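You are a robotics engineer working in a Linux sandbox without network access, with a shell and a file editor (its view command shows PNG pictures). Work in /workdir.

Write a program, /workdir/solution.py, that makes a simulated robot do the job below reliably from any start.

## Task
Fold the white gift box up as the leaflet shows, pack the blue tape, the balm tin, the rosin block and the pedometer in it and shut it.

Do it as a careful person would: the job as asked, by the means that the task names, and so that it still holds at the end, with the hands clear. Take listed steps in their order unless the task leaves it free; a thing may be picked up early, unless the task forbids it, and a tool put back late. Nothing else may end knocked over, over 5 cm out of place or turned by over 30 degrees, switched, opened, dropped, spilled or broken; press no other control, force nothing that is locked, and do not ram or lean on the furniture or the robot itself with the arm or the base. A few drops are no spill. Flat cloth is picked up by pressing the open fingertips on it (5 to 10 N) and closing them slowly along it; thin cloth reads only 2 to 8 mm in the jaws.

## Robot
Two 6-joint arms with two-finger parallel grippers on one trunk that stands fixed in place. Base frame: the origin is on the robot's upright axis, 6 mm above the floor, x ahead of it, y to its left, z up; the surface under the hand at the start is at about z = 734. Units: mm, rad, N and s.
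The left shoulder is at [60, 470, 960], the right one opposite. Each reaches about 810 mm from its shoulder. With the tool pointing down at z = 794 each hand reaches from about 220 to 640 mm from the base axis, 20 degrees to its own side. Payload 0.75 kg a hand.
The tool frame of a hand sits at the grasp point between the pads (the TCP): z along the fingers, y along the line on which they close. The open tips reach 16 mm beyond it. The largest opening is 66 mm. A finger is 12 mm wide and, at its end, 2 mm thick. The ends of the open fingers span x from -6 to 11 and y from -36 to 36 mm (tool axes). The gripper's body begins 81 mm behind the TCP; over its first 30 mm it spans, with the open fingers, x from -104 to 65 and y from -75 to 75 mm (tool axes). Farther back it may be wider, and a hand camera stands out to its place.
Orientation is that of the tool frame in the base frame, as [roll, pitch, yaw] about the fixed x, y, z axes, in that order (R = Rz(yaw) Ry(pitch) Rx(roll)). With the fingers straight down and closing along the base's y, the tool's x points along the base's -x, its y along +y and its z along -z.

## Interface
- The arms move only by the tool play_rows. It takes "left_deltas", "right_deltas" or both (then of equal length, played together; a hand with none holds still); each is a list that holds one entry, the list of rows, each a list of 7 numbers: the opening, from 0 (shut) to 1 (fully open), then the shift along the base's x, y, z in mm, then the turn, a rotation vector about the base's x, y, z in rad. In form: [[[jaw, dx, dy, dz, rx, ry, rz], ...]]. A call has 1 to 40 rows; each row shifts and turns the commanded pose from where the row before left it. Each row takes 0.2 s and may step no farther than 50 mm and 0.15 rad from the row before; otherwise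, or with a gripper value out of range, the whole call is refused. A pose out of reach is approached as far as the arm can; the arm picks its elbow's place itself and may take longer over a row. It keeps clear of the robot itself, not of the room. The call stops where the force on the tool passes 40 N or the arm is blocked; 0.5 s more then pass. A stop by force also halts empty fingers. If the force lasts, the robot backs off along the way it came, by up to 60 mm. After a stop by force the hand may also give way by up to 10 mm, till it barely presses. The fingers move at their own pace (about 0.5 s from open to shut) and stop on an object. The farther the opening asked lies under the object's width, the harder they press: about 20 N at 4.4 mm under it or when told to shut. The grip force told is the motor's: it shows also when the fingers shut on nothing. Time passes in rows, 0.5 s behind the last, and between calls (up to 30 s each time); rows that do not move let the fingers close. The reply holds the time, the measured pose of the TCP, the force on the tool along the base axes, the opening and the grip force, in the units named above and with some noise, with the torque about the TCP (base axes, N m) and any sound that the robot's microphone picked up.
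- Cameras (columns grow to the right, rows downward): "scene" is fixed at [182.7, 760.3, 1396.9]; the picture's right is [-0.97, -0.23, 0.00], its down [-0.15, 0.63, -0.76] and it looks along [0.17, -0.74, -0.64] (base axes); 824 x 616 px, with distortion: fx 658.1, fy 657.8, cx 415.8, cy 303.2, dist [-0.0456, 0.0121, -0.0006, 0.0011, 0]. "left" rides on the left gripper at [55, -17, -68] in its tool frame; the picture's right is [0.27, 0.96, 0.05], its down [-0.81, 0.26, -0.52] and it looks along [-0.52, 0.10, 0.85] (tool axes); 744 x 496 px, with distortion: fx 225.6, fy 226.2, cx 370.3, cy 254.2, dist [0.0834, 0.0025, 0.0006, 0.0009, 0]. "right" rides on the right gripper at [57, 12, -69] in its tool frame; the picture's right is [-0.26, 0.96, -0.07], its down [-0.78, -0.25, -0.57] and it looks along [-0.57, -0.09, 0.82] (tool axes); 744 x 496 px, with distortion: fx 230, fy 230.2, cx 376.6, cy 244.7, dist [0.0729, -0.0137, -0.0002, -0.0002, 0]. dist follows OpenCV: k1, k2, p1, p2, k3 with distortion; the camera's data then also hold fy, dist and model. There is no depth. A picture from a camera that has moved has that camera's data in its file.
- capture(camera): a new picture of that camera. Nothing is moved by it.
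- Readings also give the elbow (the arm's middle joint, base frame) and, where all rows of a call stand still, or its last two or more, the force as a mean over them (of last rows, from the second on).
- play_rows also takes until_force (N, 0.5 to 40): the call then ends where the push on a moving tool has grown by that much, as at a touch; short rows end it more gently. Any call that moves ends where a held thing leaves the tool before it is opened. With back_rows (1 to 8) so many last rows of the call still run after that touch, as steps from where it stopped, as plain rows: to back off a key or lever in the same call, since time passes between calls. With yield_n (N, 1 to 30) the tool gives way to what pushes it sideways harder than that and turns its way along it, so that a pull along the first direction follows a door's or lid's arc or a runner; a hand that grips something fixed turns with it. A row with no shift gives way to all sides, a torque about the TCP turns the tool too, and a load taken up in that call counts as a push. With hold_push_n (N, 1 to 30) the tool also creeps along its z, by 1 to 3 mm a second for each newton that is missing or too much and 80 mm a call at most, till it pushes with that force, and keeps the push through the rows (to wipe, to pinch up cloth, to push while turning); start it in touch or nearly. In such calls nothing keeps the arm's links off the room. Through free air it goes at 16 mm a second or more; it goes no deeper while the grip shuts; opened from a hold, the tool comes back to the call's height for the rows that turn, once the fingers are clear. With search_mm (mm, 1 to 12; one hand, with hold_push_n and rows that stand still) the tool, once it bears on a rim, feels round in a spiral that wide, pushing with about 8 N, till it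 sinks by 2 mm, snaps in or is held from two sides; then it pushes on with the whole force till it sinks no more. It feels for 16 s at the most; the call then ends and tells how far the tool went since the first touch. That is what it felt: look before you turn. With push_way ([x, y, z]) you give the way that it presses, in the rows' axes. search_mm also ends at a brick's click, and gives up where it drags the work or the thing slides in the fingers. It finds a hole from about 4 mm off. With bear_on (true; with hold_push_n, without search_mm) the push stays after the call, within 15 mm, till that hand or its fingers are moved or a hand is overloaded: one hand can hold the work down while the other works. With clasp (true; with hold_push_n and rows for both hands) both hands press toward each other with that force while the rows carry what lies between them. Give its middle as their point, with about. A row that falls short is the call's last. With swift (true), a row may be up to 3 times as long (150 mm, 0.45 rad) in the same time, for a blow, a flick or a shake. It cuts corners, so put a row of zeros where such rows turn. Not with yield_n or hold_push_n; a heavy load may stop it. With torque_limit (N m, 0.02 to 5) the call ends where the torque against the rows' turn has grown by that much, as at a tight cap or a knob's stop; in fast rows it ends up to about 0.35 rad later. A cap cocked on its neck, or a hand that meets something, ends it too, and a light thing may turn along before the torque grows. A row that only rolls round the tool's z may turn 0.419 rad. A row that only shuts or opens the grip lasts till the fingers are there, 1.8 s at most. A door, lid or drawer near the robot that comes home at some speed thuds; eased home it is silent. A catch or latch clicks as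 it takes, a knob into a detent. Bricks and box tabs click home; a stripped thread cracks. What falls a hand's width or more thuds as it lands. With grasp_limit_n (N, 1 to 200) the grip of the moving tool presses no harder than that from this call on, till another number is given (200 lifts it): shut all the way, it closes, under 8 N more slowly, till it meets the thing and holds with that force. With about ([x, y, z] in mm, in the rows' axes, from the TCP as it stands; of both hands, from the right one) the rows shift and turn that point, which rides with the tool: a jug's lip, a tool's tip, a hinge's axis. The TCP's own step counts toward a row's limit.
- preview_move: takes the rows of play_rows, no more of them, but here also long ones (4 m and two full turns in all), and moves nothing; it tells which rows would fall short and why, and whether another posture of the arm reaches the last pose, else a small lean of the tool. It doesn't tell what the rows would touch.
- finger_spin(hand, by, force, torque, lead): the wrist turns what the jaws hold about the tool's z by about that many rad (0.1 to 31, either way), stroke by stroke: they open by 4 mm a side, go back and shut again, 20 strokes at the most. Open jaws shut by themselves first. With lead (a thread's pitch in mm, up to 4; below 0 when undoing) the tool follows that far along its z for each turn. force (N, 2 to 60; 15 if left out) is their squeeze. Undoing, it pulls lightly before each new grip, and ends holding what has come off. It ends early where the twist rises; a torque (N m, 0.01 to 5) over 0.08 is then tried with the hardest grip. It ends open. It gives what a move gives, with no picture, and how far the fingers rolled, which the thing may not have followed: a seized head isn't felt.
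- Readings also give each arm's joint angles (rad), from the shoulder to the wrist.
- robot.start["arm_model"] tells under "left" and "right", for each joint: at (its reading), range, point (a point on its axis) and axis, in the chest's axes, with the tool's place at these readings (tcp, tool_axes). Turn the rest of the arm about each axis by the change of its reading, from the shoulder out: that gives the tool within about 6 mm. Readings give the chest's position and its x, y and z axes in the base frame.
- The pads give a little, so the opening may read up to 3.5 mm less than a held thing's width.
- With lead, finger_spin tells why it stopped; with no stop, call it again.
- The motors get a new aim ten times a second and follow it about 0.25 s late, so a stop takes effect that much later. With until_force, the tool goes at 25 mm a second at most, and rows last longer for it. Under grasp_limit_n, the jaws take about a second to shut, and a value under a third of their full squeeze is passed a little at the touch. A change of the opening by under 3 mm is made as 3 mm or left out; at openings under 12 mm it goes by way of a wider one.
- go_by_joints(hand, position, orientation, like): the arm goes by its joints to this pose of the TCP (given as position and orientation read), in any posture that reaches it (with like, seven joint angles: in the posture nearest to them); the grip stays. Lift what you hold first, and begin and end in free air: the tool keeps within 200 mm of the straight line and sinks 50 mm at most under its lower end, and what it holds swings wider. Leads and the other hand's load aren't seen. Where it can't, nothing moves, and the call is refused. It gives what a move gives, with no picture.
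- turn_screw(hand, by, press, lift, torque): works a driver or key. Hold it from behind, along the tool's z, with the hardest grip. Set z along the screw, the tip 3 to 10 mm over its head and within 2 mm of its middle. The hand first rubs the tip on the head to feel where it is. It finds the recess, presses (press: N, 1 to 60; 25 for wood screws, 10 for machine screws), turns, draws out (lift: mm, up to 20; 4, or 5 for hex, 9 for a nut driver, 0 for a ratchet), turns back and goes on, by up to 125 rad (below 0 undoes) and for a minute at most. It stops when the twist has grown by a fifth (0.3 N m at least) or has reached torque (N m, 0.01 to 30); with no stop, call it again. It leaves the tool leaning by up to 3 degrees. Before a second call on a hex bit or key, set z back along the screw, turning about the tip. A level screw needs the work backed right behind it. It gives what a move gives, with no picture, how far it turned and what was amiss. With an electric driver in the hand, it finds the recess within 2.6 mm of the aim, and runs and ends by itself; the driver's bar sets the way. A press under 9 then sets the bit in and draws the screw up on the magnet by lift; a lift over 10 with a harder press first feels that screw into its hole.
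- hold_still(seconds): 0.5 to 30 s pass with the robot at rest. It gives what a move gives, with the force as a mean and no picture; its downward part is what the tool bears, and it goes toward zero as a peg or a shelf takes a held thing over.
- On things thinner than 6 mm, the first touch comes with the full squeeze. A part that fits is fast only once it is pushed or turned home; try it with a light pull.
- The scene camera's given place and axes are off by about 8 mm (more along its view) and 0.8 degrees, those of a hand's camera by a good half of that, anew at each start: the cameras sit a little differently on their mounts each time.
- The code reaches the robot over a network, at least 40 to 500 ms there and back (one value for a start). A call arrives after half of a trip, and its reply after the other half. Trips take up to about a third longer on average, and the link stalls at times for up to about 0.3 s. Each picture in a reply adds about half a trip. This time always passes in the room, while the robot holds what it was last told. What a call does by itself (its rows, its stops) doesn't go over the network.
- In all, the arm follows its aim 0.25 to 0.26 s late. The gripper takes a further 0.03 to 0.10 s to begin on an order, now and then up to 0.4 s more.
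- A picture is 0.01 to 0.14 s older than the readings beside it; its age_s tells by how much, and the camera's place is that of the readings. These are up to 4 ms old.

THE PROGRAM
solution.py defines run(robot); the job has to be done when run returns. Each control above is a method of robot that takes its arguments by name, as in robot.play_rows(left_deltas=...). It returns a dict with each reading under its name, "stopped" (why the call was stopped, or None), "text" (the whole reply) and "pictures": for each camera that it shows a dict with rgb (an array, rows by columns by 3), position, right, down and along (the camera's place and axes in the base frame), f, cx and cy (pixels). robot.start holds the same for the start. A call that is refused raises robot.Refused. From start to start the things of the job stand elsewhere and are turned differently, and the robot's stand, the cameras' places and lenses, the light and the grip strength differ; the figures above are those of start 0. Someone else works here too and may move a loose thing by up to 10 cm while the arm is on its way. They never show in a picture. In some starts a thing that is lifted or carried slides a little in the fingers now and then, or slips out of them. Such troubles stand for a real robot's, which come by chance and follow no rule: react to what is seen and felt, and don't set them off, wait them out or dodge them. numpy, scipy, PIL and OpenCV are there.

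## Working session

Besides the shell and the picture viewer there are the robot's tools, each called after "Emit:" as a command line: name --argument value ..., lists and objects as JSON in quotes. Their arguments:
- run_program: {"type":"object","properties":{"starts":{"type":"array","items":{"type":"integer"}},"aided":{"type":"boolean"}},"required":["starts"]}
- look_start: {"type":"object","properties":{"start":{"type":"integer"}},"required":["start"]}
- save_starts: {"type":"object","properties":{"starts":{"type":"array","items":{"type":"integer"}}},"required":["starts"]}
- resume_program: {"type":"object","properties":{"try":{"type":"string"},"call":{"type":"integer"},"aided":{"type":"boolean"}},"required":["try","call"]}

Start 0 reads:
t: 0.0
left_position: [289.8, -8.9, 978.4]
left_orientation: [3.126, -0.007, 3.142]
left_wrist_force: [1.4, -0.9, -0.2]
left_torque: [0.01, 0.07, 0.0]
left_width: 66.1
left_finger_force: 0.0
left_joint angles: [1.124, 0.682, 0.0, 0.812, 0.002, 1.665, 1.122]
left_elbow: [162.0, 258.1, 1155.0]
right_position: [334.1, -318.6, 1010.0]
right_orientation: [-3.136, -0.007, -3.14]
right_wrist_force: [-0.4, -0.7, -0.3]
right_torque: [0.01, 0.0, -0.01]
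right_width: 66.1
right_finger_force: 0.1
right_joint angles: [0.504, -0.131, 0.0, 1.888, 0.0, 1.393, 0.503]
right_elbow: [76.9, -460.1, 1264.9]
chest position: [0.1, -0.3, 959.9]
chest axes: [[1.0, 0.0001, 0.0], [-0.0001, 1.0, 0.0], [0.0, 0.0, 1.0]]
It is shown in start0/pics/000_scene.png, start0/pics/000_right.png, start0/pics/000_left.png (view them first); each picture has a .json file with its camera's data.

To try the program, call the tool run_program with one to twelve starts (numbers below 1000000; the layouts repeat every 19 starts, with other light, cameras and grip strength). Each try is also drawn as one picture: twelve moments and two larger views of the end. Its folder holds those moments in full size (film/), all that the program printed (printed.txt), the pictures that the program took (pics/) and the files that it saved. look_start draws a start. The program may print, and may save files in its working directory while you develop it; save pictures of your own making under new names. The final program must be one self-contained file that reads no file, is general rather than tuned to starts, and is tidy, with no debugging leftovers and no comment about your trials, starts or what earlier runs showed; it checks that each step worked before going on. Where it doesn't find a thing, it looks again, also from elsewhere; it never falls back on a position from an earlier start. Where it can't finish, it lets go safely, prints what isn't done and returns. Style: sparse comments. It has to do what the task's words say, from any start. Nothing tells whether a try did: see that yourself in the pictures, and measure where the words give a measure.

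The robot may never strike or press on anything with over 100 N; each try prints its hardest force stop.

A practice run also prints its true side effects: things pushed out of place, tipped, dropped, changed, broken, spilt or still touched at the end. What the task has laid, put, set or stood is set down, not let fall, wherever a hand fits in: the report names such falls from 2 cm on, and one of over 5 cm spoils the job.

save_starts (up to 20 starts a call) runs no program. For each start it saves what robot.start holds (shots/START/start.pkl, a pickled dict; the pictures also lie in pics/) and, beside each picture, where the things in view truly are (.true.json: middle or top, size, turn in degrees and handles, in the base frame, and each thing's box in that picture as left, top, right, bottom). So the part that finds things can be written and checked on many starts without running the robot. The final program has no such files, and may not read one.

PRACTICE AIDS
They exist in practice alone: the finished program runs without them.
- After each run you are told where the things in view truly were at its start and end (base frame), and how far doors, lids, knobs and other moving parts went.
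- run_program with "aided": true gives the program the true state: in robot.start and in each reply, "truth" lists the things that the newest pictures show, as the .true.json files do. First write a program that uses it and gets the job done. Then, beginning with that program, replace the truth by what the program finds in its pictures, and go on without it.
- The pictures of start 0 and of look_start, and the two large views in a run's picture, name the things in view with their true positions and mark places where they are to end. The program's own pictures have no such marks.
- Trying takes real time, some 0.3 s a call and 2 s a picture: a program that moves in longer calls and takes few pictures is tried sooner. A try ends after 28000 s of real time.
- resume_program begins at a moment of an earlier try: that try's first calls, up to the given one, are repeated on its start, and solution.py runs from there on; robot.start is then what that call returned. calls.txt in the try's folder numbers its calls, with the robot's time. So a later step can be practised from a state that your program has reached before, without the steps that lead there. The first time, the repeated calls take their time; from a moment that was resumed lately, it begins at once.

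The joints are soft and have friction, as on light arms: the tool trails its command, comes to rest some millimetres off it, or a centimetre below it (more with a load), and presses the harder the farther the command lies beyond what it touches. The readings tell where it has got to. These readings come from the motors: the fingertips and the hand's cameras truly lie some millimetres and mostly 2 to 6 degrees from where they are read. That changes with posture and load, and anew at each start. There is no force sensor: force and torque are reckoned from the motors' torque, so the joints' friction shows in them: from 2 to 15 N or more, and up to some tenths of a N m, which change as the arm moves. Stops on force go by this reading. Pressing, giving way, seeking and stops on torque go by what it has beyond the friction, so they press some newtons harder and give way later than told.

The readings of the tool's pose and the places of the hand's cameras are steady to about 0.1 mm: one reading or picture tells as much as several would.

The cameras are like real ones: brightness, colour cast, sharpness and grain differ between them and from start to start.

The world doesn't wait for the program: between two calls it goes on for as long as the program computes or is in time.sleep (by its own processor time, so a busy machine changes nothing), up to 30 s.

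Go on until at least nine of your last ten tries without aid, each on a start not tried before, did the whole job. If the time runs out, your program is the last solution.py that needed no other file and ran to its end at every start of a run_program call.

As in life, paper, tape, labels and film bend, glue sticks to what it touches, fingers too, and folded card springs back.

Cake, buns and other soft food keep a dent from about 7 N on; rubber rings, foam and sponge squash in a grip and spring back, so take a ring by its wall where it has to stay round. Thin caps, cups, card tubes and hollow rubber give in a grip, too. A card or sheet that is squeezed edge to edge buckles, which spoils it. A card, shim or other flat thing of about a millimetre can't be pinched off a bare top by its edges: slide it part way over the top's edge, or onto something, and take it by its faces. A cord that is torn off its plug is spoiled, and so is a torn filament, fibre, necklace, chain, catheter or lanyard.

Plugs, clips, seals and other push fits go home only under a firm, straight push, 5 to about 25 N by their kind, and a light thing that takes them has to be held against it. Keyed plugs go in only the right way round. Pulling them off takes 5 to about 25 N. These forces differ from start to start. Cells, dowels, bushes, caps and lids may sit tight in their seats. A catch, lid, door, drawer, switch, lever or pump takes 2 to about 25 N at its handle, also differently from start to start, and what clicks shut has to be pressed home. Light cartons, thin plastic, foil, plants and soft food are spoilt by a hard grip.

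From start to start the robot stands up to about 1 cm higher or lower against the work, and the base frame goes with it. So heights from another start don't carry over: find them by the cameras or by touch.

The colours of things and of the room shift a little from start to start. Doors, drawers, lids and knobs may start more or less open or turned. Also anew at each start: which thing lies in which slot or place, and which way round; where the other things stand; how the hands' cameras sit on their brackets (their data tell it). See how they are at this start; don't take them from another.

```bash
cd /workdir; ls -laR . | head -50; cat start0/pics/*.json; nproc; free -g; python3 -c "import cv2, scipy, numpy; print(cv2.__version__, scipy.__version__, numpy.__version__)"; pip list 2>/dev/null
```

```text
.:
total 16
drwxr-xr-x  4 agent agent 4096 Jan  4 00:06 .
drwxr-xr-x 22 root  root  4096 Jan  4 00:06 ..
drwxr-xr-x  2 agent agent 4096 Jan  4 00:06 pics
drwxr-xr-x  3 agent agent 4096 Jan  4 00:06 start0

./pics:
total 8
drwxr-xr-x 2 agent agent 4096 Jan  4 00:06 .
drwxr-xr-x 4 agent agent 4096 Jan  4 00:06 ..

./start0:
total 12
drwxr-xr-x 3 agent agent 4096 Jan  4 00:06 .
drwxr-xr-x 4 agent agent 4096 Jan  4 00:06 ..
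drwxr-xr-x 2 agent agent 4096 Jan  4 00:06 pics

./start0/pics:
total 1856
drwxr-xr-x 2 agent agent   4096 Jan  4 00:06 .
drwxr-xr-x 3 agent agent   4096 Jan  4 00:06 ..
-rw-r--r-- 1 agent agent    274 Jan  1  1970 000_left.json
-rw-r--r-- 1 agent agent 509743 Jan  1  1970 000_left.png
-rw-r--r-- 1 agent agent    277 Jan  1  1970 000_right.json
-rw-r--r-- 1 agent agent 569141 Jan  1  1970 000_right.png
-rw-r--r-- 1 agent agent    276 Jan  1  1970 000_scene.json
-rw-r--r-- 1 agent agent 798686 Jan  1  1970 000_scene.png
{"position": [236.1, -28.0, 1046.3], "right": [-0.2692, 0.9625, -0.0331], "down": [0.8158, 0.2461, 0.5234], "along": [0.5119, 0.1139, -0.8515], "f": 225.6, "cx": 370.3, "cy": 254.2, "fy": 226.2, "dist": [0.0834, 0.0025, 0.0006, 0.0009, 0], "model": "radial", "age_s": 0.042}{"position": [276.7, -307.2, 1079.4], "right": [0.2546, 0.9645, 0.0698], "down": [0.7876, -0.2487, 0.5638], "along": [0.5611, -0.0885, -0.823], "f": 230.0, "cx": 376.6, "cy": 244.7, "fy": 230.2, "dist": [0.0729, -0.0137, -0.0002, -0.0002, 0], "model": "radial", "age_s": 0.031}{"position": [182.7, 760.3, 1396.9], "right": [-0.9741, -0.2259, 0.0], "down": [-0.1457, 0.6283, -0.7642], "along": [0.1727, -0.7445, -0.6449], "f": 658.1, "cx": 415.8, "cy": 303.2, "fy": 657.8, "dist": [-0.0456, 0.0121, -0.0006, 0.0011, 0], "model": "radial", "age_s": 0.099}2
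               total        used        free      shared  buff/cache   available
Mem:               3           0           3           0           0           3
Swap:              0           0           0
4.12.0 1.16.1 2.3.5
```

View /workdir/start0/pics/000_scene.png

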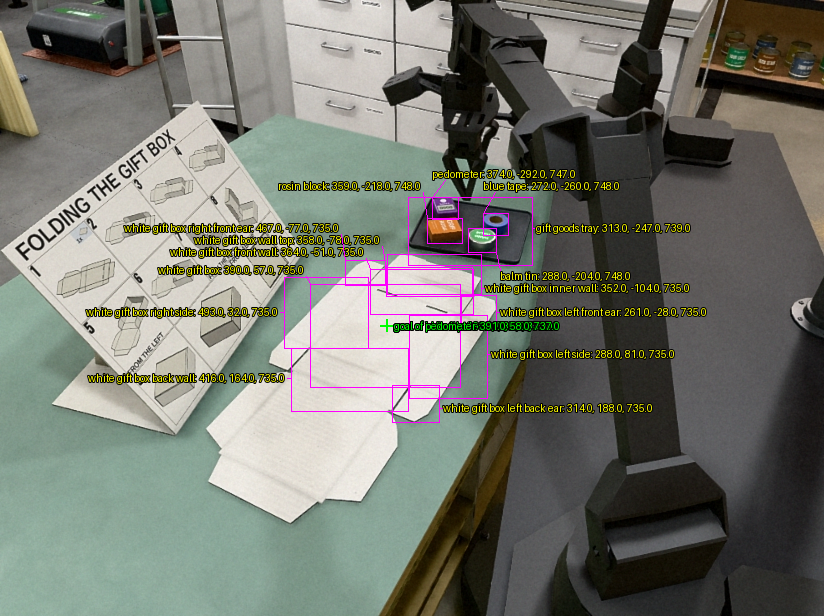

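View /workdir/start0/pics/000_right.png

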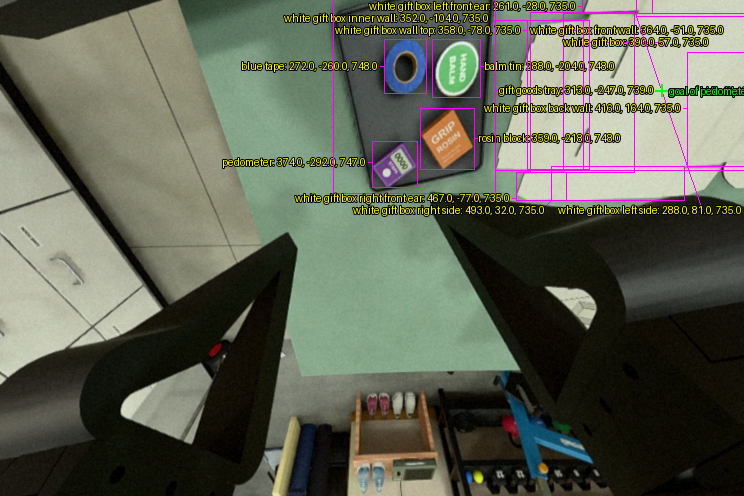

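View /workdir/start0/pics/000_left.png

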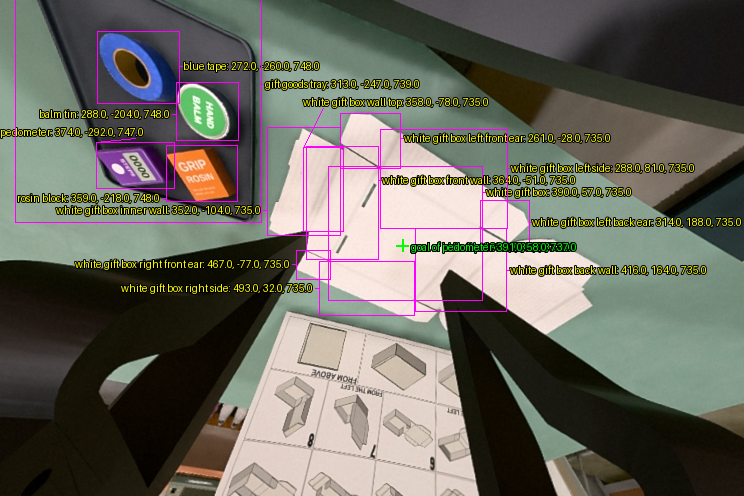

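Emit:
save_starts --starts '[0,1,2,3,4,5,6,7,8,9,10,11,12,13,14,15,16,17,18]'

```text
shots/0: start.pkl, pics/000_scene.true.json, pics/000_right.true.json, pics/000_left.true.json
shots/1: start.pkl, pics/000_scene.true.json, pics/000_right.true.json, pics/000_left.true.json
shots/2: start.pkl, pics/000_scene.true.json, pics/000_right.true.json, pics/000_left.true.json
shots/3: start.pkl, pics/000_scene.true.json, pics/000_right.true.json, pics/000_left.true.json
shots/4: start.pkl, pics/000_scene.true.json, pics/000_right.true.json, pics/000_left.true.json
shots/5: start.pkl, pics/000_scene.true.json, pics/000_right.true.json, pics/000_left.true.json
shots/6: start.pkl, pics/000_scene.true.json, pics/000_right.true.json, pics/000_left.true.json
shots/7: start.pkl, pics/000_scene.true.json, pics/000_right.true.json, pics/000_left.true.json
shots/8: start.pkl, pics/000_scene.true.json, pics/000_right.true.json, pics/000_left.true.json
shots/9: start.pkl, pics/000_scene.true.json, pics/000_right.true.json, pics/000_left.true.json
shots/10: start.pkl, pics/000_scene.true.json, pics/000_right.true.json, pics/000_left.true.json
shots/11: start.pkl, pics/000_scene.true.json, pics/000_right.true.json, pics/000_left.true.json
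shots/12: start.pkl, pics/000_scene.true.json, pics/000_right.true.json, pics/000_left.true.json
shots/13: start.pkl, pics/000_scene.true.json, pics/000_right.true.json, pics/000_left.true.json
shots/14: start.pkl, pics/000_scene.true.json, pics/000_right.true.json, pics/000_left.true.json
shots/15: start.pkl, pics/000_scene.true.json, pics/000_right.true.json, pics/000_left.true.json
shots/16: start.pkl, pics/000_scene.true.json, pics/000_right.true.json, pics/000_left.true.json
shots/17: start.pkl, pics/000_scene.true.json, pics/000_right.true.json, pics/000_left.true.json
shots/18: start.pkl, pics/000_scene.true.json, pics/000_right.true.json, pics/000_left.true.json
```

```bash
cd /workdir; ls -la shots/0 shots/0/pics; cat shots/0/pics/000_scene.true.json; echo; python3 -c "
import pickle
d=pickle.load(open('shots/0/start.pkl','rb'))
for k,v in d.items():
    if k=='pictures':
        for c,p in v.items():
            print(c,{a:(b if a!='rgb' else b.shape) for a,b in p.items()})
    else: print(k,':',v)
"
```

```text
shots/0:
total 3668
drwxr-xr-x  3 agent agent    4096 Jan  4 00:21 .
drwxr-xr-x 21 agent agent    4096 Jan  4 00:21 ..
drwxr-xr-x  2 agent agent    4096 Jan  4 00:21 pics
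-rw-r--r--  1 agent agent 3741859 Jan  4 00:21 start.pkl

shots/0/pics:
total 1880
drwxr-xr-x 2 agent agent   4096 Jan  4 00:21 .
drwxr-xr-x 3 agent agent   4096 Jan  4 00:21 ..
-rw-r--r-- 1 agent agent    274 Jan  1  1970 000_left.json
-rw-r--r-- 1 agent agent 497611 Jan  1  1970 000_left.png
-rw-r--r-- 1 agent agent   3254 Jan  1  1970 000_left.true.json
-rw-r--r-- 1 agent agent    277 Jan  1  1970 000_right.json
-rw-r--r-- 1 agent agent 576222 Jan  1  1970 000_right.png
-rw-r--r-- 1 agent agent   3219 Jan  1  1970 000_right.true.json
-rw-r--r-- 1 agent agent    276 Jan  1  1970 000_scene.json
-rw-r--r-- 1 agent agent 811887 Jan  1  1970 000_scene.png
-rw-r--r-- 1 agent agent   3259 Jan  1  1970 000_scene.true.json
{"time_s": 0.0, "things": [{"name": "white gift box", "centre": [390.0, 57.0, 735.0], "size": [163.0, 173.0, 3.0], "yaw": -14.0, "tilt": 0, "foot_top_z": [734.0, 737.0], "box": [310, 284, 460, 387]}, {"name": "blue tape", "centre": [272.0, -260.0, 748.0], "size": [46.0, 44.0, 20.0], "yaw": 16.0, "tilt": 0, "foot_top_z": [738.0, 758.0], "box": [483, 213, 508, 235]}, {"name": "white gift box inside", "top": [391.0, 58.0, 737.0], "size": [136.0, 136.0], "yaw": -14.0}, {"name": "balm tin", "centre": [288.0, -204.0, 748.0], "size": [49.0, 49.0, 20.0], "yaw": -5.0, "tilt": 0, "foot_top_z": [738.0, 758.0], "box": [468, 228, 496, 252]}, {"name": "rosin block", "centre": [359.0, -218.0, 748.0], "size": [45.0, 55.0, 20.0], "yaw": 115.0, "tilt": 0, "foot_top_z": [738.0, 758.0], "box": [427, 218, 462, 243]}, {"name": "pedometer", "centre": [374.0, -292.0, 747.0], "size": [40.0, 54.0, 18.0], "yaw": 23.0, "tilt": 0, "foot_top_z": [738.0, 756.0], "box": [432, 197, 458, 219]}, {"name": "white gift box left front ear", "centre": [261.0, -28.0, 735.0], "handles": [[266.0, -52.0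, 735.0]], "moves": "turns", "axis": [-0.97, 0.23, 0.0], "pivot": [268.0, 1.0, 735.0], "now": -0.0, "shut_open": [90.0, 0.0], "box": [461, 295, 496, 324]}, {"name": "white gift box front wall", "centre": [364.0, -51.0, 735.0], "moves": "turns", "axis": [-0.97, 0.23, 0.0], "pivot": [370.0, -28.0, 735.0], "now": -0.0, "shut_open": [90.0, 0.0], "box": [370, 269, 473, 314]}, {"name": "white gift box left side", "centre": [288.0, 81.0, 735.0], "moves": "turns", "axis": [0.23, 0.97, 0.0], "pivot": [311.0, 76.0, 735.0], "now": 0.0, "shut_open": [90.0, 0.0], "box": [409, 315, 487, 398]}, {"name": "white gift box wall top", "centre": [358.0, -78.0, 735.0], "moves": "turns", "axis": [-0.97, 0.23, 0.0], "pivot": [359.0, -74.0, 735.0], "now": -0.0, "shut_open": [90.0, 0.0], "box": [386, 267, 472, 296]}, {"name": "white gift box inner wall", "centre": [352.0, -104.0, 735.0], "handles": [[348.0, -119.0, 735.0]], "moves": "turns", "axis": [-0.97, 0.23, 0.0], "pivot": [357.0, -81.0, 735.0], "now": 0.0, "shut_open": [90.0, 0.0], "box": [387, 254, 481, 294]}, {"name": "gift goods tray", "centre": [313.0, -247.0, 739.0], "size": [170.0, 200.0, 10.0], "yaw": -92.0, "tilt": 0, "foot_top_z": [734.0, 744.0], "box": [408, 197, 532, 265]}, {"name": "white gift box right front ear", "centre": [467.0, -77.0, 735.0], "handles": [[457.0, -99.0, 735.0]], "moves": "turns", "axis": [-0.97, 0.23, 0.0], "pivot": [474.0, -49.0, 735.0], "now": -0.0, "shut_open": [90.0, 0.0], "box": [345, 260, 385, 285]}, {"name": "white gift box left back ear", "centre": [314.0, 188.0, 735.0], "handles": [[328.0, 206.0, 735.0]], "moves": "turns", "axis": [0.97, -0.23, 0.0], "pivot": [307.0, 162.0, 735.0], "now": 0.0, "shut_open": [90.0, 0.0], "box": [392, 385, 439, 422]}, {"name": "white gift box right side", "centre": [493.0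, 32.0, 735.0], "moves": "turns", "axis": [-0.23, -0.97, 0.0], "pivot": [470.0, 38.0, 735.0], "now": 0.0, "shut_open": [90.0, 0.0], "box": [284, 277, 368, 348]}, {"name": "white gift box back wall", "centre": [416.0, 164.0, 735.0], "moves": "turns", "axis": [0.97, -0.23, 0.0], "pivot": [411.0, 141.0, 735.0], "now": -0.0, "shut_open": [90.0, 0.0], "box": [291, 348, 408, 411]}]}
stopped : None
text : t: 0.0
left_position: [289.8, -8.9, 978.4]
left_orientation: [3.126, -0.007, 3.142]
left_wrist_force: [1.4, -0.9, -0.2]
left_torque: [0.01, 0.07, 0.0]
left_width: 66.1
left_finger_force: 0.0
left_joint angles: [1.124, 0.682, 0.0, 0.812, 0.002, 1.665, 1.122]
left_elbow: [162.0, 258.1, 1155.0]
right_position: [334.1, -318.6, 1010.0]
right_orientation: [-3.136, -0.007, -3.14]
right_wrist_force: [-0.4, -0.7, -0.3]
right_torque: [0.01, 0.0, -0.01]
right_width: 66.1
right_finger_force: 0.1
right_joint angles: [0.504, -0.131, 0.0, 1.888, 0.0, 1.393, 0.503]
right_elbow: [76.9, -460.1, 1264.9]
chest position: [0.1, -0.3, 959.9]
chest axes: [[1.0, 0.0001, 0.0], [-0.0001, 1.0, 0.0], [0.0, 0.0, 1.0]]
t : 0.0
left_position : [289.8, -8.9, 978.4]
left_orientation : [3.126, -0.007, 3.142]
left_wrist_force : [1.4, -0.9, -0.2]
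left_torque : [0.01, 0.07, 0.0]
left_width : 66.1
left_finger_force : 0.0
left_joint angles : [1.124, 0.682, 0.0, 0.812, 0.002, 1.665, 1.122]
left_elbow : [162.0, 258.1, 1155.0]
right_position : [334.1, -318.6, 1010.0]
right_orientation : [-3.136, -0.007, -3.14]
right_wrist_force : [-0.4, -0.7, -0.3]
right_torque : [0.01, 0.0, -0.01]
right_width : 66.1
right_finger_force : 0.1
right_joint angles : [0.504, -0.131, 0.0, 1.888, 0.0, 1.393, 0.503]
right_elbow : [76.9, -460.1, 1264.9]
chest position : [0.1, -0.3, 959.9]
chest axes : [[1.0, 0.0001, 0.0], [-0.0001, 1.0, 0.0], [0.0, 0.0, 1.0]]
scene {'position': array([ 182.7,  760.3, 1396.9]), 'right': array([-0.9741, -0.2259,  0.    ]), 'down': array([-0.1457,  0.6283, -0.7642]), 'along': array([ 0.1727, -0.7445, -0.6449]), 'f': 658.1, 'cx': 415.8, 'cy': 303.2, 'fy': 657.8, 'dist': array([-0.0456,  0.0121, -0.0006,  0.0011,  0.    ]), 'model': 'radial', 'age_s': 0.099, 'rgb': (616, 824, 3)}
right {'position': array([ 276.7, -307.2, 1079.4]), 'right': array([0.2546, 0.9645, 0.0698]), 'down': array([ 0.7876, -0.2487,  0.5638]), 'along': array([ 0.5611, -0.0885, -0.823 ]), 'f': 230.0, 'cx': 376.6, 'cy': 244.7, 'fy': 230.2, 'dist': array([ 0.0729, -0.0137, -0.0002, -0.0002,  0.    ]), 'model': 'radial', 'age_s': 0.031, 'rgb': (496, 744, 3)}
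left {'position': array([ 236.1,  -28. , 1046.3]), 'right': array([-0.2692,  0.9625, -0.0331]), 'down': array([0.8158, 0.2461, 0.5234]), 'along': array([ 0.5119,  0.1139, -0.8515]), 'f': 225.6, 'cx': 370.3, 'cy': 254.2, 'fy': 226.2, 'dist': array([0.0834, 0.0025, 0.0006, 0.0009, 0.    ]), 'model': 'radial', 'age_s': 0.042, 'rgb': (496, 744, 3)}
arm_model : {'left': {'at': [1.12347, 0.68225, 0.00017, 0.81228, 0.00122, 1.66435, 1.12207], 'range': [[-3.05433, 3.05433], [-1.81514, 1.22173], [0.0, 0.0], [0.03491, 3.10669], [-3.05433, 3.05433], [-1.8326, 2.19911], [-3.05433, 3.05433]], 'point': [[60.0, 470.0, -48.1], [60.0, 470.0, 0.0], [60.0, 470.0, 0.0], [161.8, 257.8, 195.3], [248.1, 78.0, 210.5], [291.2, -11.9, 218.2], [290.3, -10.3, 113.4]], 'axis': [[0.0, 0.0, -1.0], [0.9016, 0.4326, 0.0], [0.0, 0.0, 0.0], [0.9016, 0.4326, 0.0], [-0.4313, 0.899, -0.0762], [0.9016, 0.4325, -0.0012], [0.0086, -0.0151, 0.9999]], 'slides': [False, False, False, False, False, False, False], 'tcp': [289.6, -8.9, 18.4], 'tool_axes': [[-1.0, 0.0006, 0.0078], [0.0008, 0.9999, 0.0151], [-0.0078, 0.0151, -0.9999]]}, 'right': {'at': [0.50492, -0.13125, 0.00017, 1.88775, -0.00052, 1.39347, 0.50213], 'range': [[-3.05433, 3.05433], [-1.81514, 1.22173], [0.0, 0.0], [0.03491, 3.10669], [-3.05433, 3.05433], [-1.8326, 2.19911], [-3.05433, 3.05433]], 'point': [[60.0, -470.0, -48.0], [60.0, -470.0, 0.0], [60.0, -470.0, 0.0], [77.3, -460.4, 305.2], [249.3, -365.4, 268.3], [335.4, -317.8, 249.8], [334.6, -318.3, 145.1]], 'axis': [[0.0, 0.0, 1.0], [-0.4837, 0.8752, 0.0], [0.0, 0.0, 0.0], [-0.4837, 0.8752, 0.0], [0.8602, 0.4754, -0.1847], [-0.4838, 0.8752, -0.0005], [-0.007, -0.0045, -1.0]], 'slides': [False, False, False, False, False, False, False], 'tcp': [334.0, -318.7, 50.1], 'tool_axes': [[-1.0, -0.0021, 0.0062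], [-0.0022, 1.0, -0.0045], [-0.0062, -0.0045, -1.0]]}}
```

View /workdir/shots/0/pics/000_scene.png

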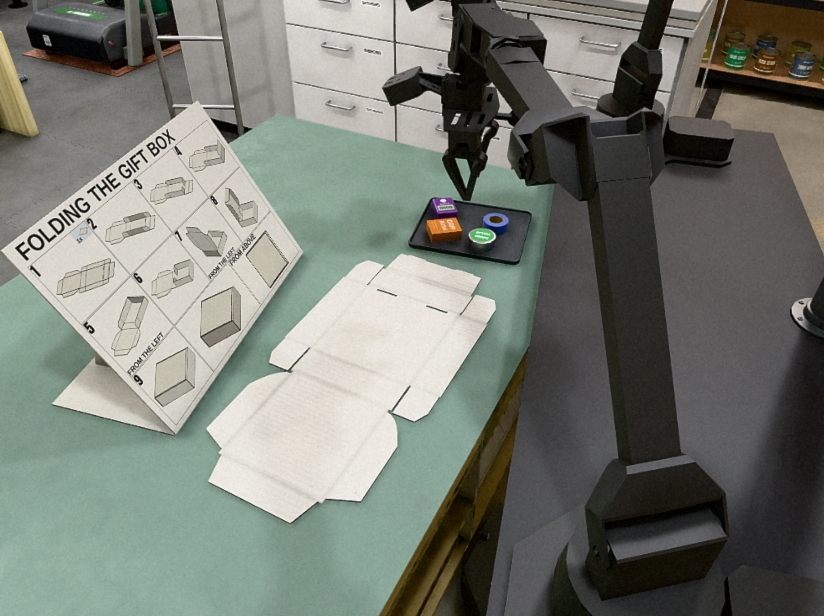

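```bash
cd /workdir; mkdir -p tmp; cat > tmp/m.py <<'E'
import cv2, numpy as np, json, pickle
ims=[]
for s in range(19):
    im=cv2.imread(f'shots/{s}/pics/000_scene.png'); im=cv2.resize(im,(412,308),interpolation=cv2.INTER_AREA)
    cv2.putText(im,str(s),(5,25),0,1,(0,0,255),2); ims.append(im)
    T={}
    for c in ['scene','left','right']:
        for t in json.load(open(f'shots/{s}/pics/000_{c}.true.json'))['things']: T[t['name']]=t
    d=pickle.load(open(f'shots/{s}/start.pkl','rb'))
    print(s, T['white gift box']['centre'],T['white gift box']['size'],T['white gift box']['yaw'],'tray',T['gift goods tray']['centre'],T['gift goods tray']['yaw'], 'cam',d['pictures']['scene']['position'], d['left_position'],d['right_position'])
    for n in T:
        if not n.startswith('white') and 'tray' not in n: print('     ',n,T[n].get('centre'),T[n].get('size'),T[n].get('yaw'), end='')
    print()
ims.append(ims[0]*0)
cv2.imwrite('tmp/m.png',np.vstack([np.hstack(ims[i*4:i*4+4]) for i in range(5)]))
E
python3 tmp/m.py
```

```text
0 [390.0, 57.0, 735.0] [163.0, 173.0, 3.0] -14.0 tray [313.0, -247.0, 739.0] -92.0 cam [ 182.7  760.3 1396.9] [289.8, -8.9, 978.4] [334.1, -318.6, 1010.0]
      blue tape [272.0, -260.0, 748.0] [46.0, 44.0, 20.0] 16.0      balm tin [288.0, -204.0, 748.0] [49.0, 49.0, 20.0] -5.0      rosin block [359.0, -218.0, 748.0] [45.0, 55.0, 20.0] 115.0      pedometer [374.0, -292.0, 747.0] [40.0, 54.0, 18.0] 23.0
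1 [350.0, 127.0, 737.0] [163.0, 173.0, 3.0] -18.0 tray [273.0, -331.0, 740.0] 131.0 cam [-355.8 -588.1 1834.8] [354.1, 11.5, 968.3] [363.4, -464.1, 1051.7]
      blue tape [276.0, -252.0, 749.0] [46.0, 44.0, 20.0] 101.0      balm tin [327.0, -346.0, 749.0] [49.0, 49.0, 20.0] 119.0      rosin block [229.0, -326.0, 749.0] [45.0, 55.0, 20.0] 129.0      pedometer [250.0, -395.0, 748.0] [40.0, 54.0, 18.0] 13.0
2 [428.0, 101.0, 733.0] [163.0, 173.0, 3.0] -5.0 tray [439.0, -228.0, 736.0] -24.0 cam [ 188.9  700.9 1448.3] [288.5, 31.3, 1042.4] [480.3, -360.5, 970.9]
      blue tape [452.0, -277.0, 745.0] [46.0, 44.0, 20.0] -48.0      balm tin [427.0, -180.0, 745.0] [49.0, 49.0, 20.0] -120.0      rosin block [375.0, -264.0, 745.0] [45.0, 55.0, 20.0] 20.0      pedometer [502.0, -205.0, 744.0] [40.0, 54.0, 18.0] 110.0
3 [457.0, 99.0, 740.0] [163.0, 173.0, 3.0] 6.0 tray [405.0, -239.0, 743.0] -23.0 cam [ -27.5 -314.5 1587. ] [342.9, 90.1, 1005.5] [457.8, -358.0, 985.7]
      blue tape [340.0, -245.0, 752.0] [46.0, 44.0, 20.0] -157.0      balm tin [411.0, -301.0, 752.0] [49.0, 49.0, 20.0] 75.0      rosin block [397.0, -165.0, 752.0] [45.0, 55.0, 20.0] -104.0      pedometer [458.0, -224.0, 751.0] [40.0, 54.0, 18.0] 87.0
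4 [361.0, 107.0, 739.0] [163.0, 173.0, 3.0] 7.0 tray [357.0, -249.0, 743.0] -97.0 cam [ 145.7  944.6 1745.6] [289.5, 7.9, 942.9] [326.8, -366.3, 1023.4]
      blue tape [298.0, -297.0, 752.0] [46.0, 44.0, 20.0] 178.0      balm tin [317.0, -191.0, 752.0] [49.0, 49.0, 20.0] -71.0      rosin block [387.0, -213.0, 752.0] [45.0, 55.0, 20.0] -107.0      pedometer [402.0, -285.0, 751.0] [40.0, 54.0, 18.0] -56.0
5 [344.0, 336.0, 750.0] [163.0, 173.0, 3.0] -4.0 tray [405.0, -39.0, 754.0] 40.0 cam [ 247.6  949.5 1484.9] [342.3, 240.8, 1038.3] [350.7, -45.3, 998.3]
      blue tape [385.0, -99.0, 763.0] [46.0, 44.0, 20.0] 88.0      balm tin [461.0, -76.0, 763.0] [49.0, 49.0, 20.0] -35.0      rosin block [415.0, 11.0, 763.0] [45.0, 55.0, 20.0] -3.0      pedometer [341.0, -38.0, 762.0] [40.0, 54.0, 18.0] -78.0
6 [305.0, 100.0, 736.0] [163.0, 173.0, 3.0] -35.0 tray [335.0, -275.0, 739.0] 165.0 cam [ 113.9 -505.6 1628.5] [288.7, -21.9, 940.1] [364.2, -429.6, 1000.2]
      blue tape [375.0, -230.0, 748.0] [46.0, 44.0, 20.0] -106.0      balm tin [310.0, -219.0, 748.0] [49.0, 49.0, 20.0] 64.0      rosin block [281.0, -302.0, 748.0] [45.0, 55.0, 20.0] -12.0      pedometer [358.0, -314.0, 747.0] [40.0, 54.0, 18.0] 123.0
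7 [289.0, 45.0, 740.0] [163.0, 173.0, 3.0] -12.0 tray [376.0, -305.0, 743.0] 51.0 cam [ 260.7 1004.4 1602.8] [353.7, 24.8, 1004.7] [390.4, -413.9, 981.0]
      blue tape [449.0, -290.0, 752.0] [46.0, 44.0, 20.0] -14.0      balm tin [386.0, -348.0, 752.0] [49.0, 49.0, 20.0] 74.0      rosin block [319.0, -295.0, 752.0] [45.0, 55.0, 20.0] 48.0      pedometer [365.0, -234.0, 751.0] [40.0, 54.0, 18.0] 156.0
8 [320.0, 102.0, 736.0] [163.0, 173.0, 3.0] -9.0 tray [423.0, -227.0, 739.0] 10.0 cam [ -74.   444.2 1585.2] [353.9, 10.3, 962.5] [400.5, -292.3, 1038.5]
      blue tape [461.0, -290.0, 748.0] [46.0, 44.0, 20.0] -8.0      balm tin [380.0, -179.0, 748.0] [49.0, 49.0, 20.0] 179.0      rosin block [389.0, -257.0, 748.0] [45.0, 55.0, 20.0] 99.0      pedometer [445.0, -153.0, 747.0] [40.0, 54.0, 18.0] -63.0
9 [429.0, 254.0, 751.0] [163.0, 173.0, 3.0] 0.0 tray [508.0, -170.0, 754.0] -162.0 cam [ -85.8 1145.7 1528.3] [330.0, 128.7, 988.2] [333.6, -119.6, 1053.7]
      blue tape [442.0, -130.0, 763.0] [46.0, 44.0, 20.0] -52.0      balm tin [513.0, -124.0, 763.0] [49.0, 49.0, 20.0] 15.0      rosin block [498.0, -207.0, 763.0] [45.0, 55.0, 20.0] 172.0      pedometer [568.0, -216.0, 762.0] [40.0, 54.0, 18.0] 77.0
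10 [376.0, 146.0, 747.0] [163.0, 173.0, 3.0] -11.0 tray [331.0, -228.0, 751.0] -139.0 cam [-429.7 1313.  1722.6] [344.6, 83.1, 1020.3] [460.9, -308.7, 984.1]
      blue tape [331.0, -181.0, 760.0] [46.0, 44.0, 20.0] -26.0      balm tin [256.0, -224.0, 760.0] [49.0, 49.0, 20.0] 178.0      rosin block [392.0, -238.0, 760.0] [45.0, 55.0, 20.0] -70.0      pedometer [331.0, -300.0, 759.0] [40.0, 54.0, 18.0] -52.0
11 [322.0, 103.0, 749.0] [163.0, 173.0, 3.0] -19.0 tray [405.0, -258.0, 753.0] -32.0 cam [  81.1  779.6 1376. ] [286.2, 50.4, 1070.3] [346.8, -233.8, 1029.8]
      blue tape [344.0, -268.0, 762.0] [46.0, 44.0, 20.0] 24.0      balm tin [399.0, -328.0, 762.0] [49.0, 49.0, 20.0] 137.0      rosin block [465.0, -250.0, 762.0] [45.0, 55.0, 20.0] 156.0      pedometer [404.0, -202.0, 761.0] [40.0, 54.0, 18.0] 104.0
12 [347.0, 205.0, 746.0] [163.0, 173.0, 3.0] 7.0 tray [424.0, -158.0, 749.0] 120.0 cam [ 281.3  917.8 1352.9] [335.5, 111.3, 993.4] [333.8, -119.5, 1024.5]
      blue tape [417.0, -108.0, 758.0] [46.0, 44.0, 20.0] 106.0      balm tin [498.0, -173.0, 758.0] [49.0, 49.0, 20.0] 44.0      rosin block [375.0, -151.0, 758.0] [45.0, 55.0, 20.0] -125.0      pedometer [416.0, -216.0, 757.0] [40.0, 54.0, 18.0] 23.0
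13 [374.0, 42.0, 744.0] [163.0, 173.0, 3.0] -40.0 tray [471.0, -269.0, 748.0] 171.0 cam [ 126.4 -477.2 1592.2] [352.7, 36.6, 1005.7] [423.4, -392.2, 997.0]
      blue tape [428.0, -214.0, 757.0] [46.0, 44.0, 20.0] 57.0      balm tin [511.0, -215.0, 757.0] [49.0, 49.0, 20.0] 97.0      rosin block [507.0, -334.0, 757.0] [45.0, 55.0, 20.0] 21.0      pedometer [428.0, -292.0, 756.0] [40.0, 54.0, 18.0] -141.0
14 [406.0, 88.0, 733.0] [163.0, 173.0, 3.0] 27.0 tray [404.0, -224.0, 737.0] 1.0 cam [  36.4 -394.4 1573.5] [284.0, 60.9, 1048.9] [376.8, -250.2, 1031.6]
      blue tape [366.0, -247.0, 746.0] [46.0, 44.0, 20.0] -18.0      balm tin [431.0, -277.0, 746.0] [49.0, 49.0, 20.0] 97.0      rosin block [359.0, -170.0, 746.0] [45.0, 55.0, 20.0] 177.0      pedometer [447.0, -179.0, 745.0] [40.0, 54.0, 18.0] 75.0
15 [439.0, 281.0, 745.0] [163.0, 173.0, 3.0] -27.0 tray [473.0, -99.0, 748.0] -11.0 cam [ 134.4  859.5 1413.1] [349.9, 229.2, 1039.8] [344.0, -83.5, 991.4]
      blue tape [409.0, -143.0, 757.0] [46.0, 44.0, 20.0] 143.0      balm tin [515.0, -146.0, 757.0] [49.0, 49.0, 20.0] 24.0      rosin block [456.0, -60.0, 757.0] [45.0, 55.0, 20.0] 109.0      pedometer [532.0, -62.0, 756.0] [40.0, 54.0, 18.0] 20.0
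16 [373.0, 19.0, 750.0] [163.0, 173.0, 3.0] -16.0 tray [369.0, -348.0, 754.0] 104.0 cam [ 141.5  670.7 1406.1] [288.8, -18.5, 953.9] [351.3, -391.3, 1013.4]
      blue tape [407.0, -366.0, 763.0] [46.0, 44.0, 20.0] -71.0      balm tin [418.0, -294.0, 763.0] [49.0, 49.0, 20.0] -102.0      rosin block [310.0, -330.0, 763.0] [45.0, 55.0, 20.0] -42.0      pedometer [323.0, -406.0, 762.0] [40.0, 54.0, 18.0] -145.0
17 [425.0, 159.0, 750.0] [163.0, 173.0, 3.0] 5.0 tray [511.0, -230.0, 753.0] -4.0 cam [  14.9  952.  1754.4] [281.5, 71.5, 1045.2] [351.5, -226.8, 982.6]
      blue tape [558.0, -292.0, 762.0] [46.0, 44.0, 20.0] 94.0      balm tin [476.0, -267.0, 762.0] [49.0, 49.0, 20.0] -91.0      rosin block [479.0, -189.0, 762.0] [45.0, 55.0, 20.0] -147.0      pedometer [555.0, -200.0, 761.0] [40.0, 54.0, 18.0] -94.0Traceback (most recent call last):
  File "/workdir/tmp/m.py", line 10, in <module>
    print(s, T['white gift box']['centre'],T['white gift box']['size'],T['white gift box']['yaw'],'tray',T['gift goods tray']['centre'],T['gift goods tray']['yaw'], 'cam',d['pictures']['scene']['position'], d['left_position'],d['right_position'])
                                                                                                         ~^^^^^^^^^^^^^^^^^^^
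KeyError: 'gift goods tray'
```

View /workdir/tmp/m.png

```text
The path /workdir/tmp/m.png does not exist. Please provide a valid path.
```

```bash
cd /workdir; sed -i "s/T\['gift goods tray'\]\['centre'\],T\['gift goods tray'\]\['yaw'\]/T.get('gift goods tray',{}).get('centre')/" tmp/m.py; python3 tmp/m.py | tail -2
```

```text
18 [476.0, 126.0, 746.0] [163.0, 173.0, 3.0] -3.0 tray None cam [-173.2 -934.5 2027.1] [343.9, 84.7, 979.3] [311.0, -168.9, 1061.4]
      blue tape [497.0, -283.0, 758.0] [46.0, 44.0, 20.0] -49.0      balm tin [439.0, -265.0, 758.0] [49.0, 49.0, 20.0] -167.0      rosin block [499.0, -138.0, 758.0] [45.0, 55.0, 20.0] -109.0      pedometer [578.0, -207.0, 757.0] [40.0, 54.0, 18.0] -117.0
```

View /workdir/tmp/m.png

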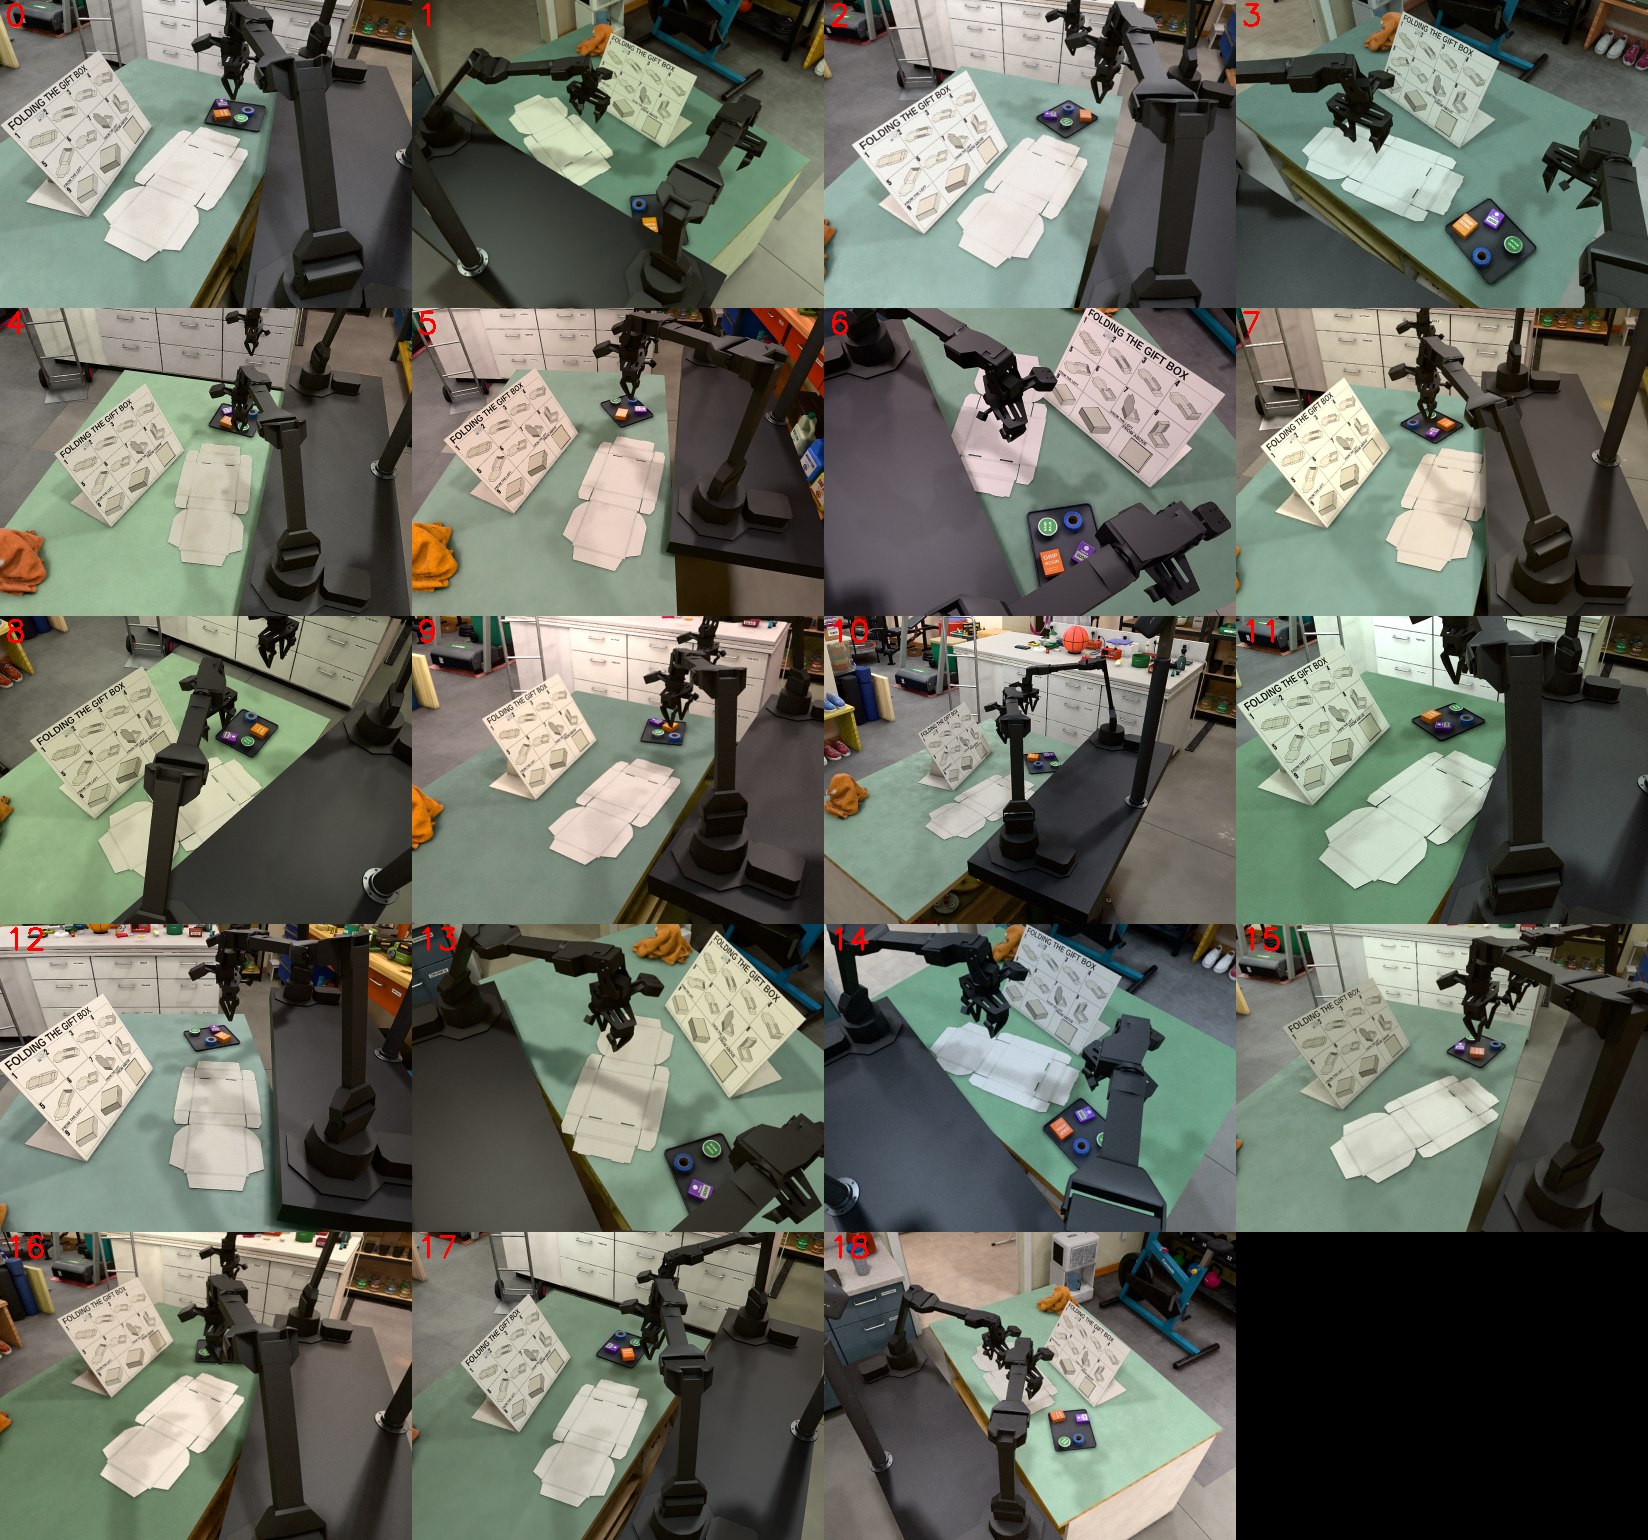

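```bash
cd /workdir; python3 - <<'E'
import json
for s in [0,3,5,9,12]:
    T={}
    for c in ['scene','left','right']:
        for t in json.load(open(f'shots/{s}/pics/000_{c}.true.json'))['things']: T[t['name']]=t
    print(s, list(T))
    if s==9:
        for n,t in T.items(): print({k:v for k,v in t.items() if k!='box'})
E
python3 - <<'E'
import cv2, numpy as np
im=cv2.imread('/workdir/shots/0/pics/000_scene.png')
src=np.float32([[2,250],[195,102],[303,252],[175,433]])
dst=np.float32([[0,0],[1400,0],[1400,1100],[0,1100]])
cv2.imwrite('/workdir/tmp/leaf.png',cv2.warpPerspective(im,cv2.getPerspectiveTransform(src,dst),(1400,1100),flags=cv2.INTER_CUBIC))
E
```

```text
0 ['white gift box', 'blue tape', 'white gift box inside', 'balm tin', 'rosin block', 'pedometer', 'white gift box left front ear', 'white gift box front wall', 'white gift box left side', 'white gift box wall top', 'white gift box inner wall', 'gift goods tray', 'white gift box right front ear', 'white gift box left back ear', 'white gift box right side', 'white gift box back wall']
3 ['white gift box', 'blue tape', 'white gift box inside', 'balm tin', 'rosin block', 'pedometer', 'white gift box left side', 'gift goods tray', 'white gift box left front ear', 'white gift box left back ear', 'white gift box front wall', 'white gift box back wall', 'white gift box wall top', 'white gift box inner wall', 'white gift box right side', 'white gift box left lid wing']
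5 ['white gift box', 'blue tape', 'white gift box inside', 'balm tin', 'rosin block', 'pedometer', 'gift goods tray', 'white gift box front wall', 'white gift box wall top', 'white gift box inner wall', 'white gift box right front ear', 'white gift box left front ear', 'white gift box right side', 'white gift box left side', 'white gift box back wall', 'white gift box right back ear']
9 ['white gift box', 'blue tape', 'white gift box inside', 'balm tin', 'rosin block', 'pedometer', 'white gift box left front ear', 'white gift box front wall', 'white gift box wall top', 'white gift box inner wall', 'white gift box left side', 'white gift box right front ear', 'white gift box left back ear', 'white gift box right side', 'white gift box back wall', 'gift goods tray']
{'name': 'white gift box', 'centre': [429.0, 254.0, 751.0], 'size': [163.0, 173.0, 3.0], 'yaw': 0.0, 'tilt': 0, 'foot_top_z': [749.0, 752.0]}
{'name': 'blue tape', 'centre': [442.0, -130.0, 763.0], 'size': [46.0, 44.0, 20.0], 'yaw': -52.0, 'tilt': 0, 'foot_top_z': [753.0, 773.0]}
{'name': 'white gift box inside', 'top': [429.0, 255.0, 752.0], 'size': [136.0, 136.0], 'yaw': 0.0}
{'name': 'balm tin', 'centre': [513.0, -124.0, 763.0], 'size': [49.0, 49.0, 20.0], 'yaw': 15.0, 'tilt': 0, 'foot_top_z': [753.0, 773.0]}
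{'name': 'rosin block', 'centre': [498.0, -207.0, 763.0], 'size': [45.0, 55.0, 20.0], 'yaw': 172.0, 'tilt': 0, 'foot_top_z': [753.0, 773.0]}
{'name': 'pedometer', 'centre': [568.0, -216.0, 762.0], 'size': [40.0, 54.0, 18.0], 'yaw': 77.0, 'tilt': 0, 'foot_top_z': [753.0, 771.0]}
{'name': 'white gift box left front ear', 'centre': [324.0, 141.0, 751.0], 'handles': [[333.0, 119.0, 751.0]], 'moves': 'turns', 'axis': [-1.0, 0.0, 0.0], 'pivot': [323.0, 171.0, 751.0], 'now': -0.0, 'shut_open': [90.0, 0.0]}
{'name': 'white gift box front wall', 'centre': [429.0, 143.0, 751.0], 'moves': 'turns', 'axis': [-1.0, 0.0, 0.0], 'pivot': [429.0, 167.0, 751.0], 'now': -0.0, 'shut_open': [90.0, 0.0]}
{'name': 'white gift box wall top', 'centre': [429.0, 116.0, 751.0], 'moves': 'turns', 'axis': [-1.0, 0.0, 0.0], 'pivot': [429.0, 119.0, 751.0], 'now': -0.0, 'shut_open': [90.0, 0.0]}
{'name': 'white gift box inner wall', 'centre': [429.0, 89.0, 751.0], 'handles': [[429.0, 73.0, 751.0]], 'moves': 'turns', 'axis': [-1.0, 0.0, 0.0], 'pivot': [429.0, 112.0, 751.0], 'now': 0.0, 'shut_open': [90.0, 0.0]}
{'name': 'white gift box left side', 'centre': [324.0, 254.0, 751.0], 'moves': 'turns', 'axis': [0.0, 1.0, 0.0], 'pivot': [348.0, 254.0, 751.0], 'now': 0.0, 'shut_open': [90.0, 0.0]}
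{'name': 'white gift box right front ear', 'centre': [535.0, 141.0, 751.0], 'handles': [[530.0, 118.0, 751.0]], 'moves': 'turns', 'axis': [-1.0, 0.0, 0.0], 'pivot': [535.0, 170.0, 751.0], 'now': -0.0, 'shut_open': [90.0, 0.0]}
{'name': 'white gift box left back ear', 'centre': [324.0, 364.0, 751.0], 'handles': [[334.0, 385.0, 751.0]], 'moves': 'turns', 'axis': [1.0, 0.0, 0.0], 'pivot': [323.0, 337.0, 751.0], 'now': 0.0, 'shut_open': [90.0, 0.0]}
{'name': 'white gift box right side', 'centre': [535.0, 254.0, 751.0], 'moves': 'turns', 'axis': [0.0, -1.0, 0.0], 'pivot': [511.0, 254.0, 751.0], 'now': 0.0, 'shut_open': [90.0, 0.0]}
{'name': 'white gift box back wall', 'centre': [429.0, 365.0, 751.0], 'moves': 'turns', 'axis': [1.0, 0.0, 0.0], 'pivot': [429.0, 340.0, 751.0], 'now': -0.0, 'shut_open': [90.0, 0.0]}
{'name': 'gift goods tray', 'centre': [508.0, -170.0, 754.0], 'size': [170.0, 200.0, 10.0], 'yaw': -162.0, 'tilt': 0, 'foot_top_z': [749.0, 759.0]}
12 ['white gift box', 'blue tape', 'white gift box inside', 'balm tin', 'rosin block', 'pedometer', 'white gift box front wall', 'white gift box wall top', 'white gift box inner wall', 'white gift box left front ear', 'white gift box left side', 'white gift box right front ear', 'white gift box right side', 'gift goods tray', 'white gift box back wall', 'white gift box left back ear']
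```

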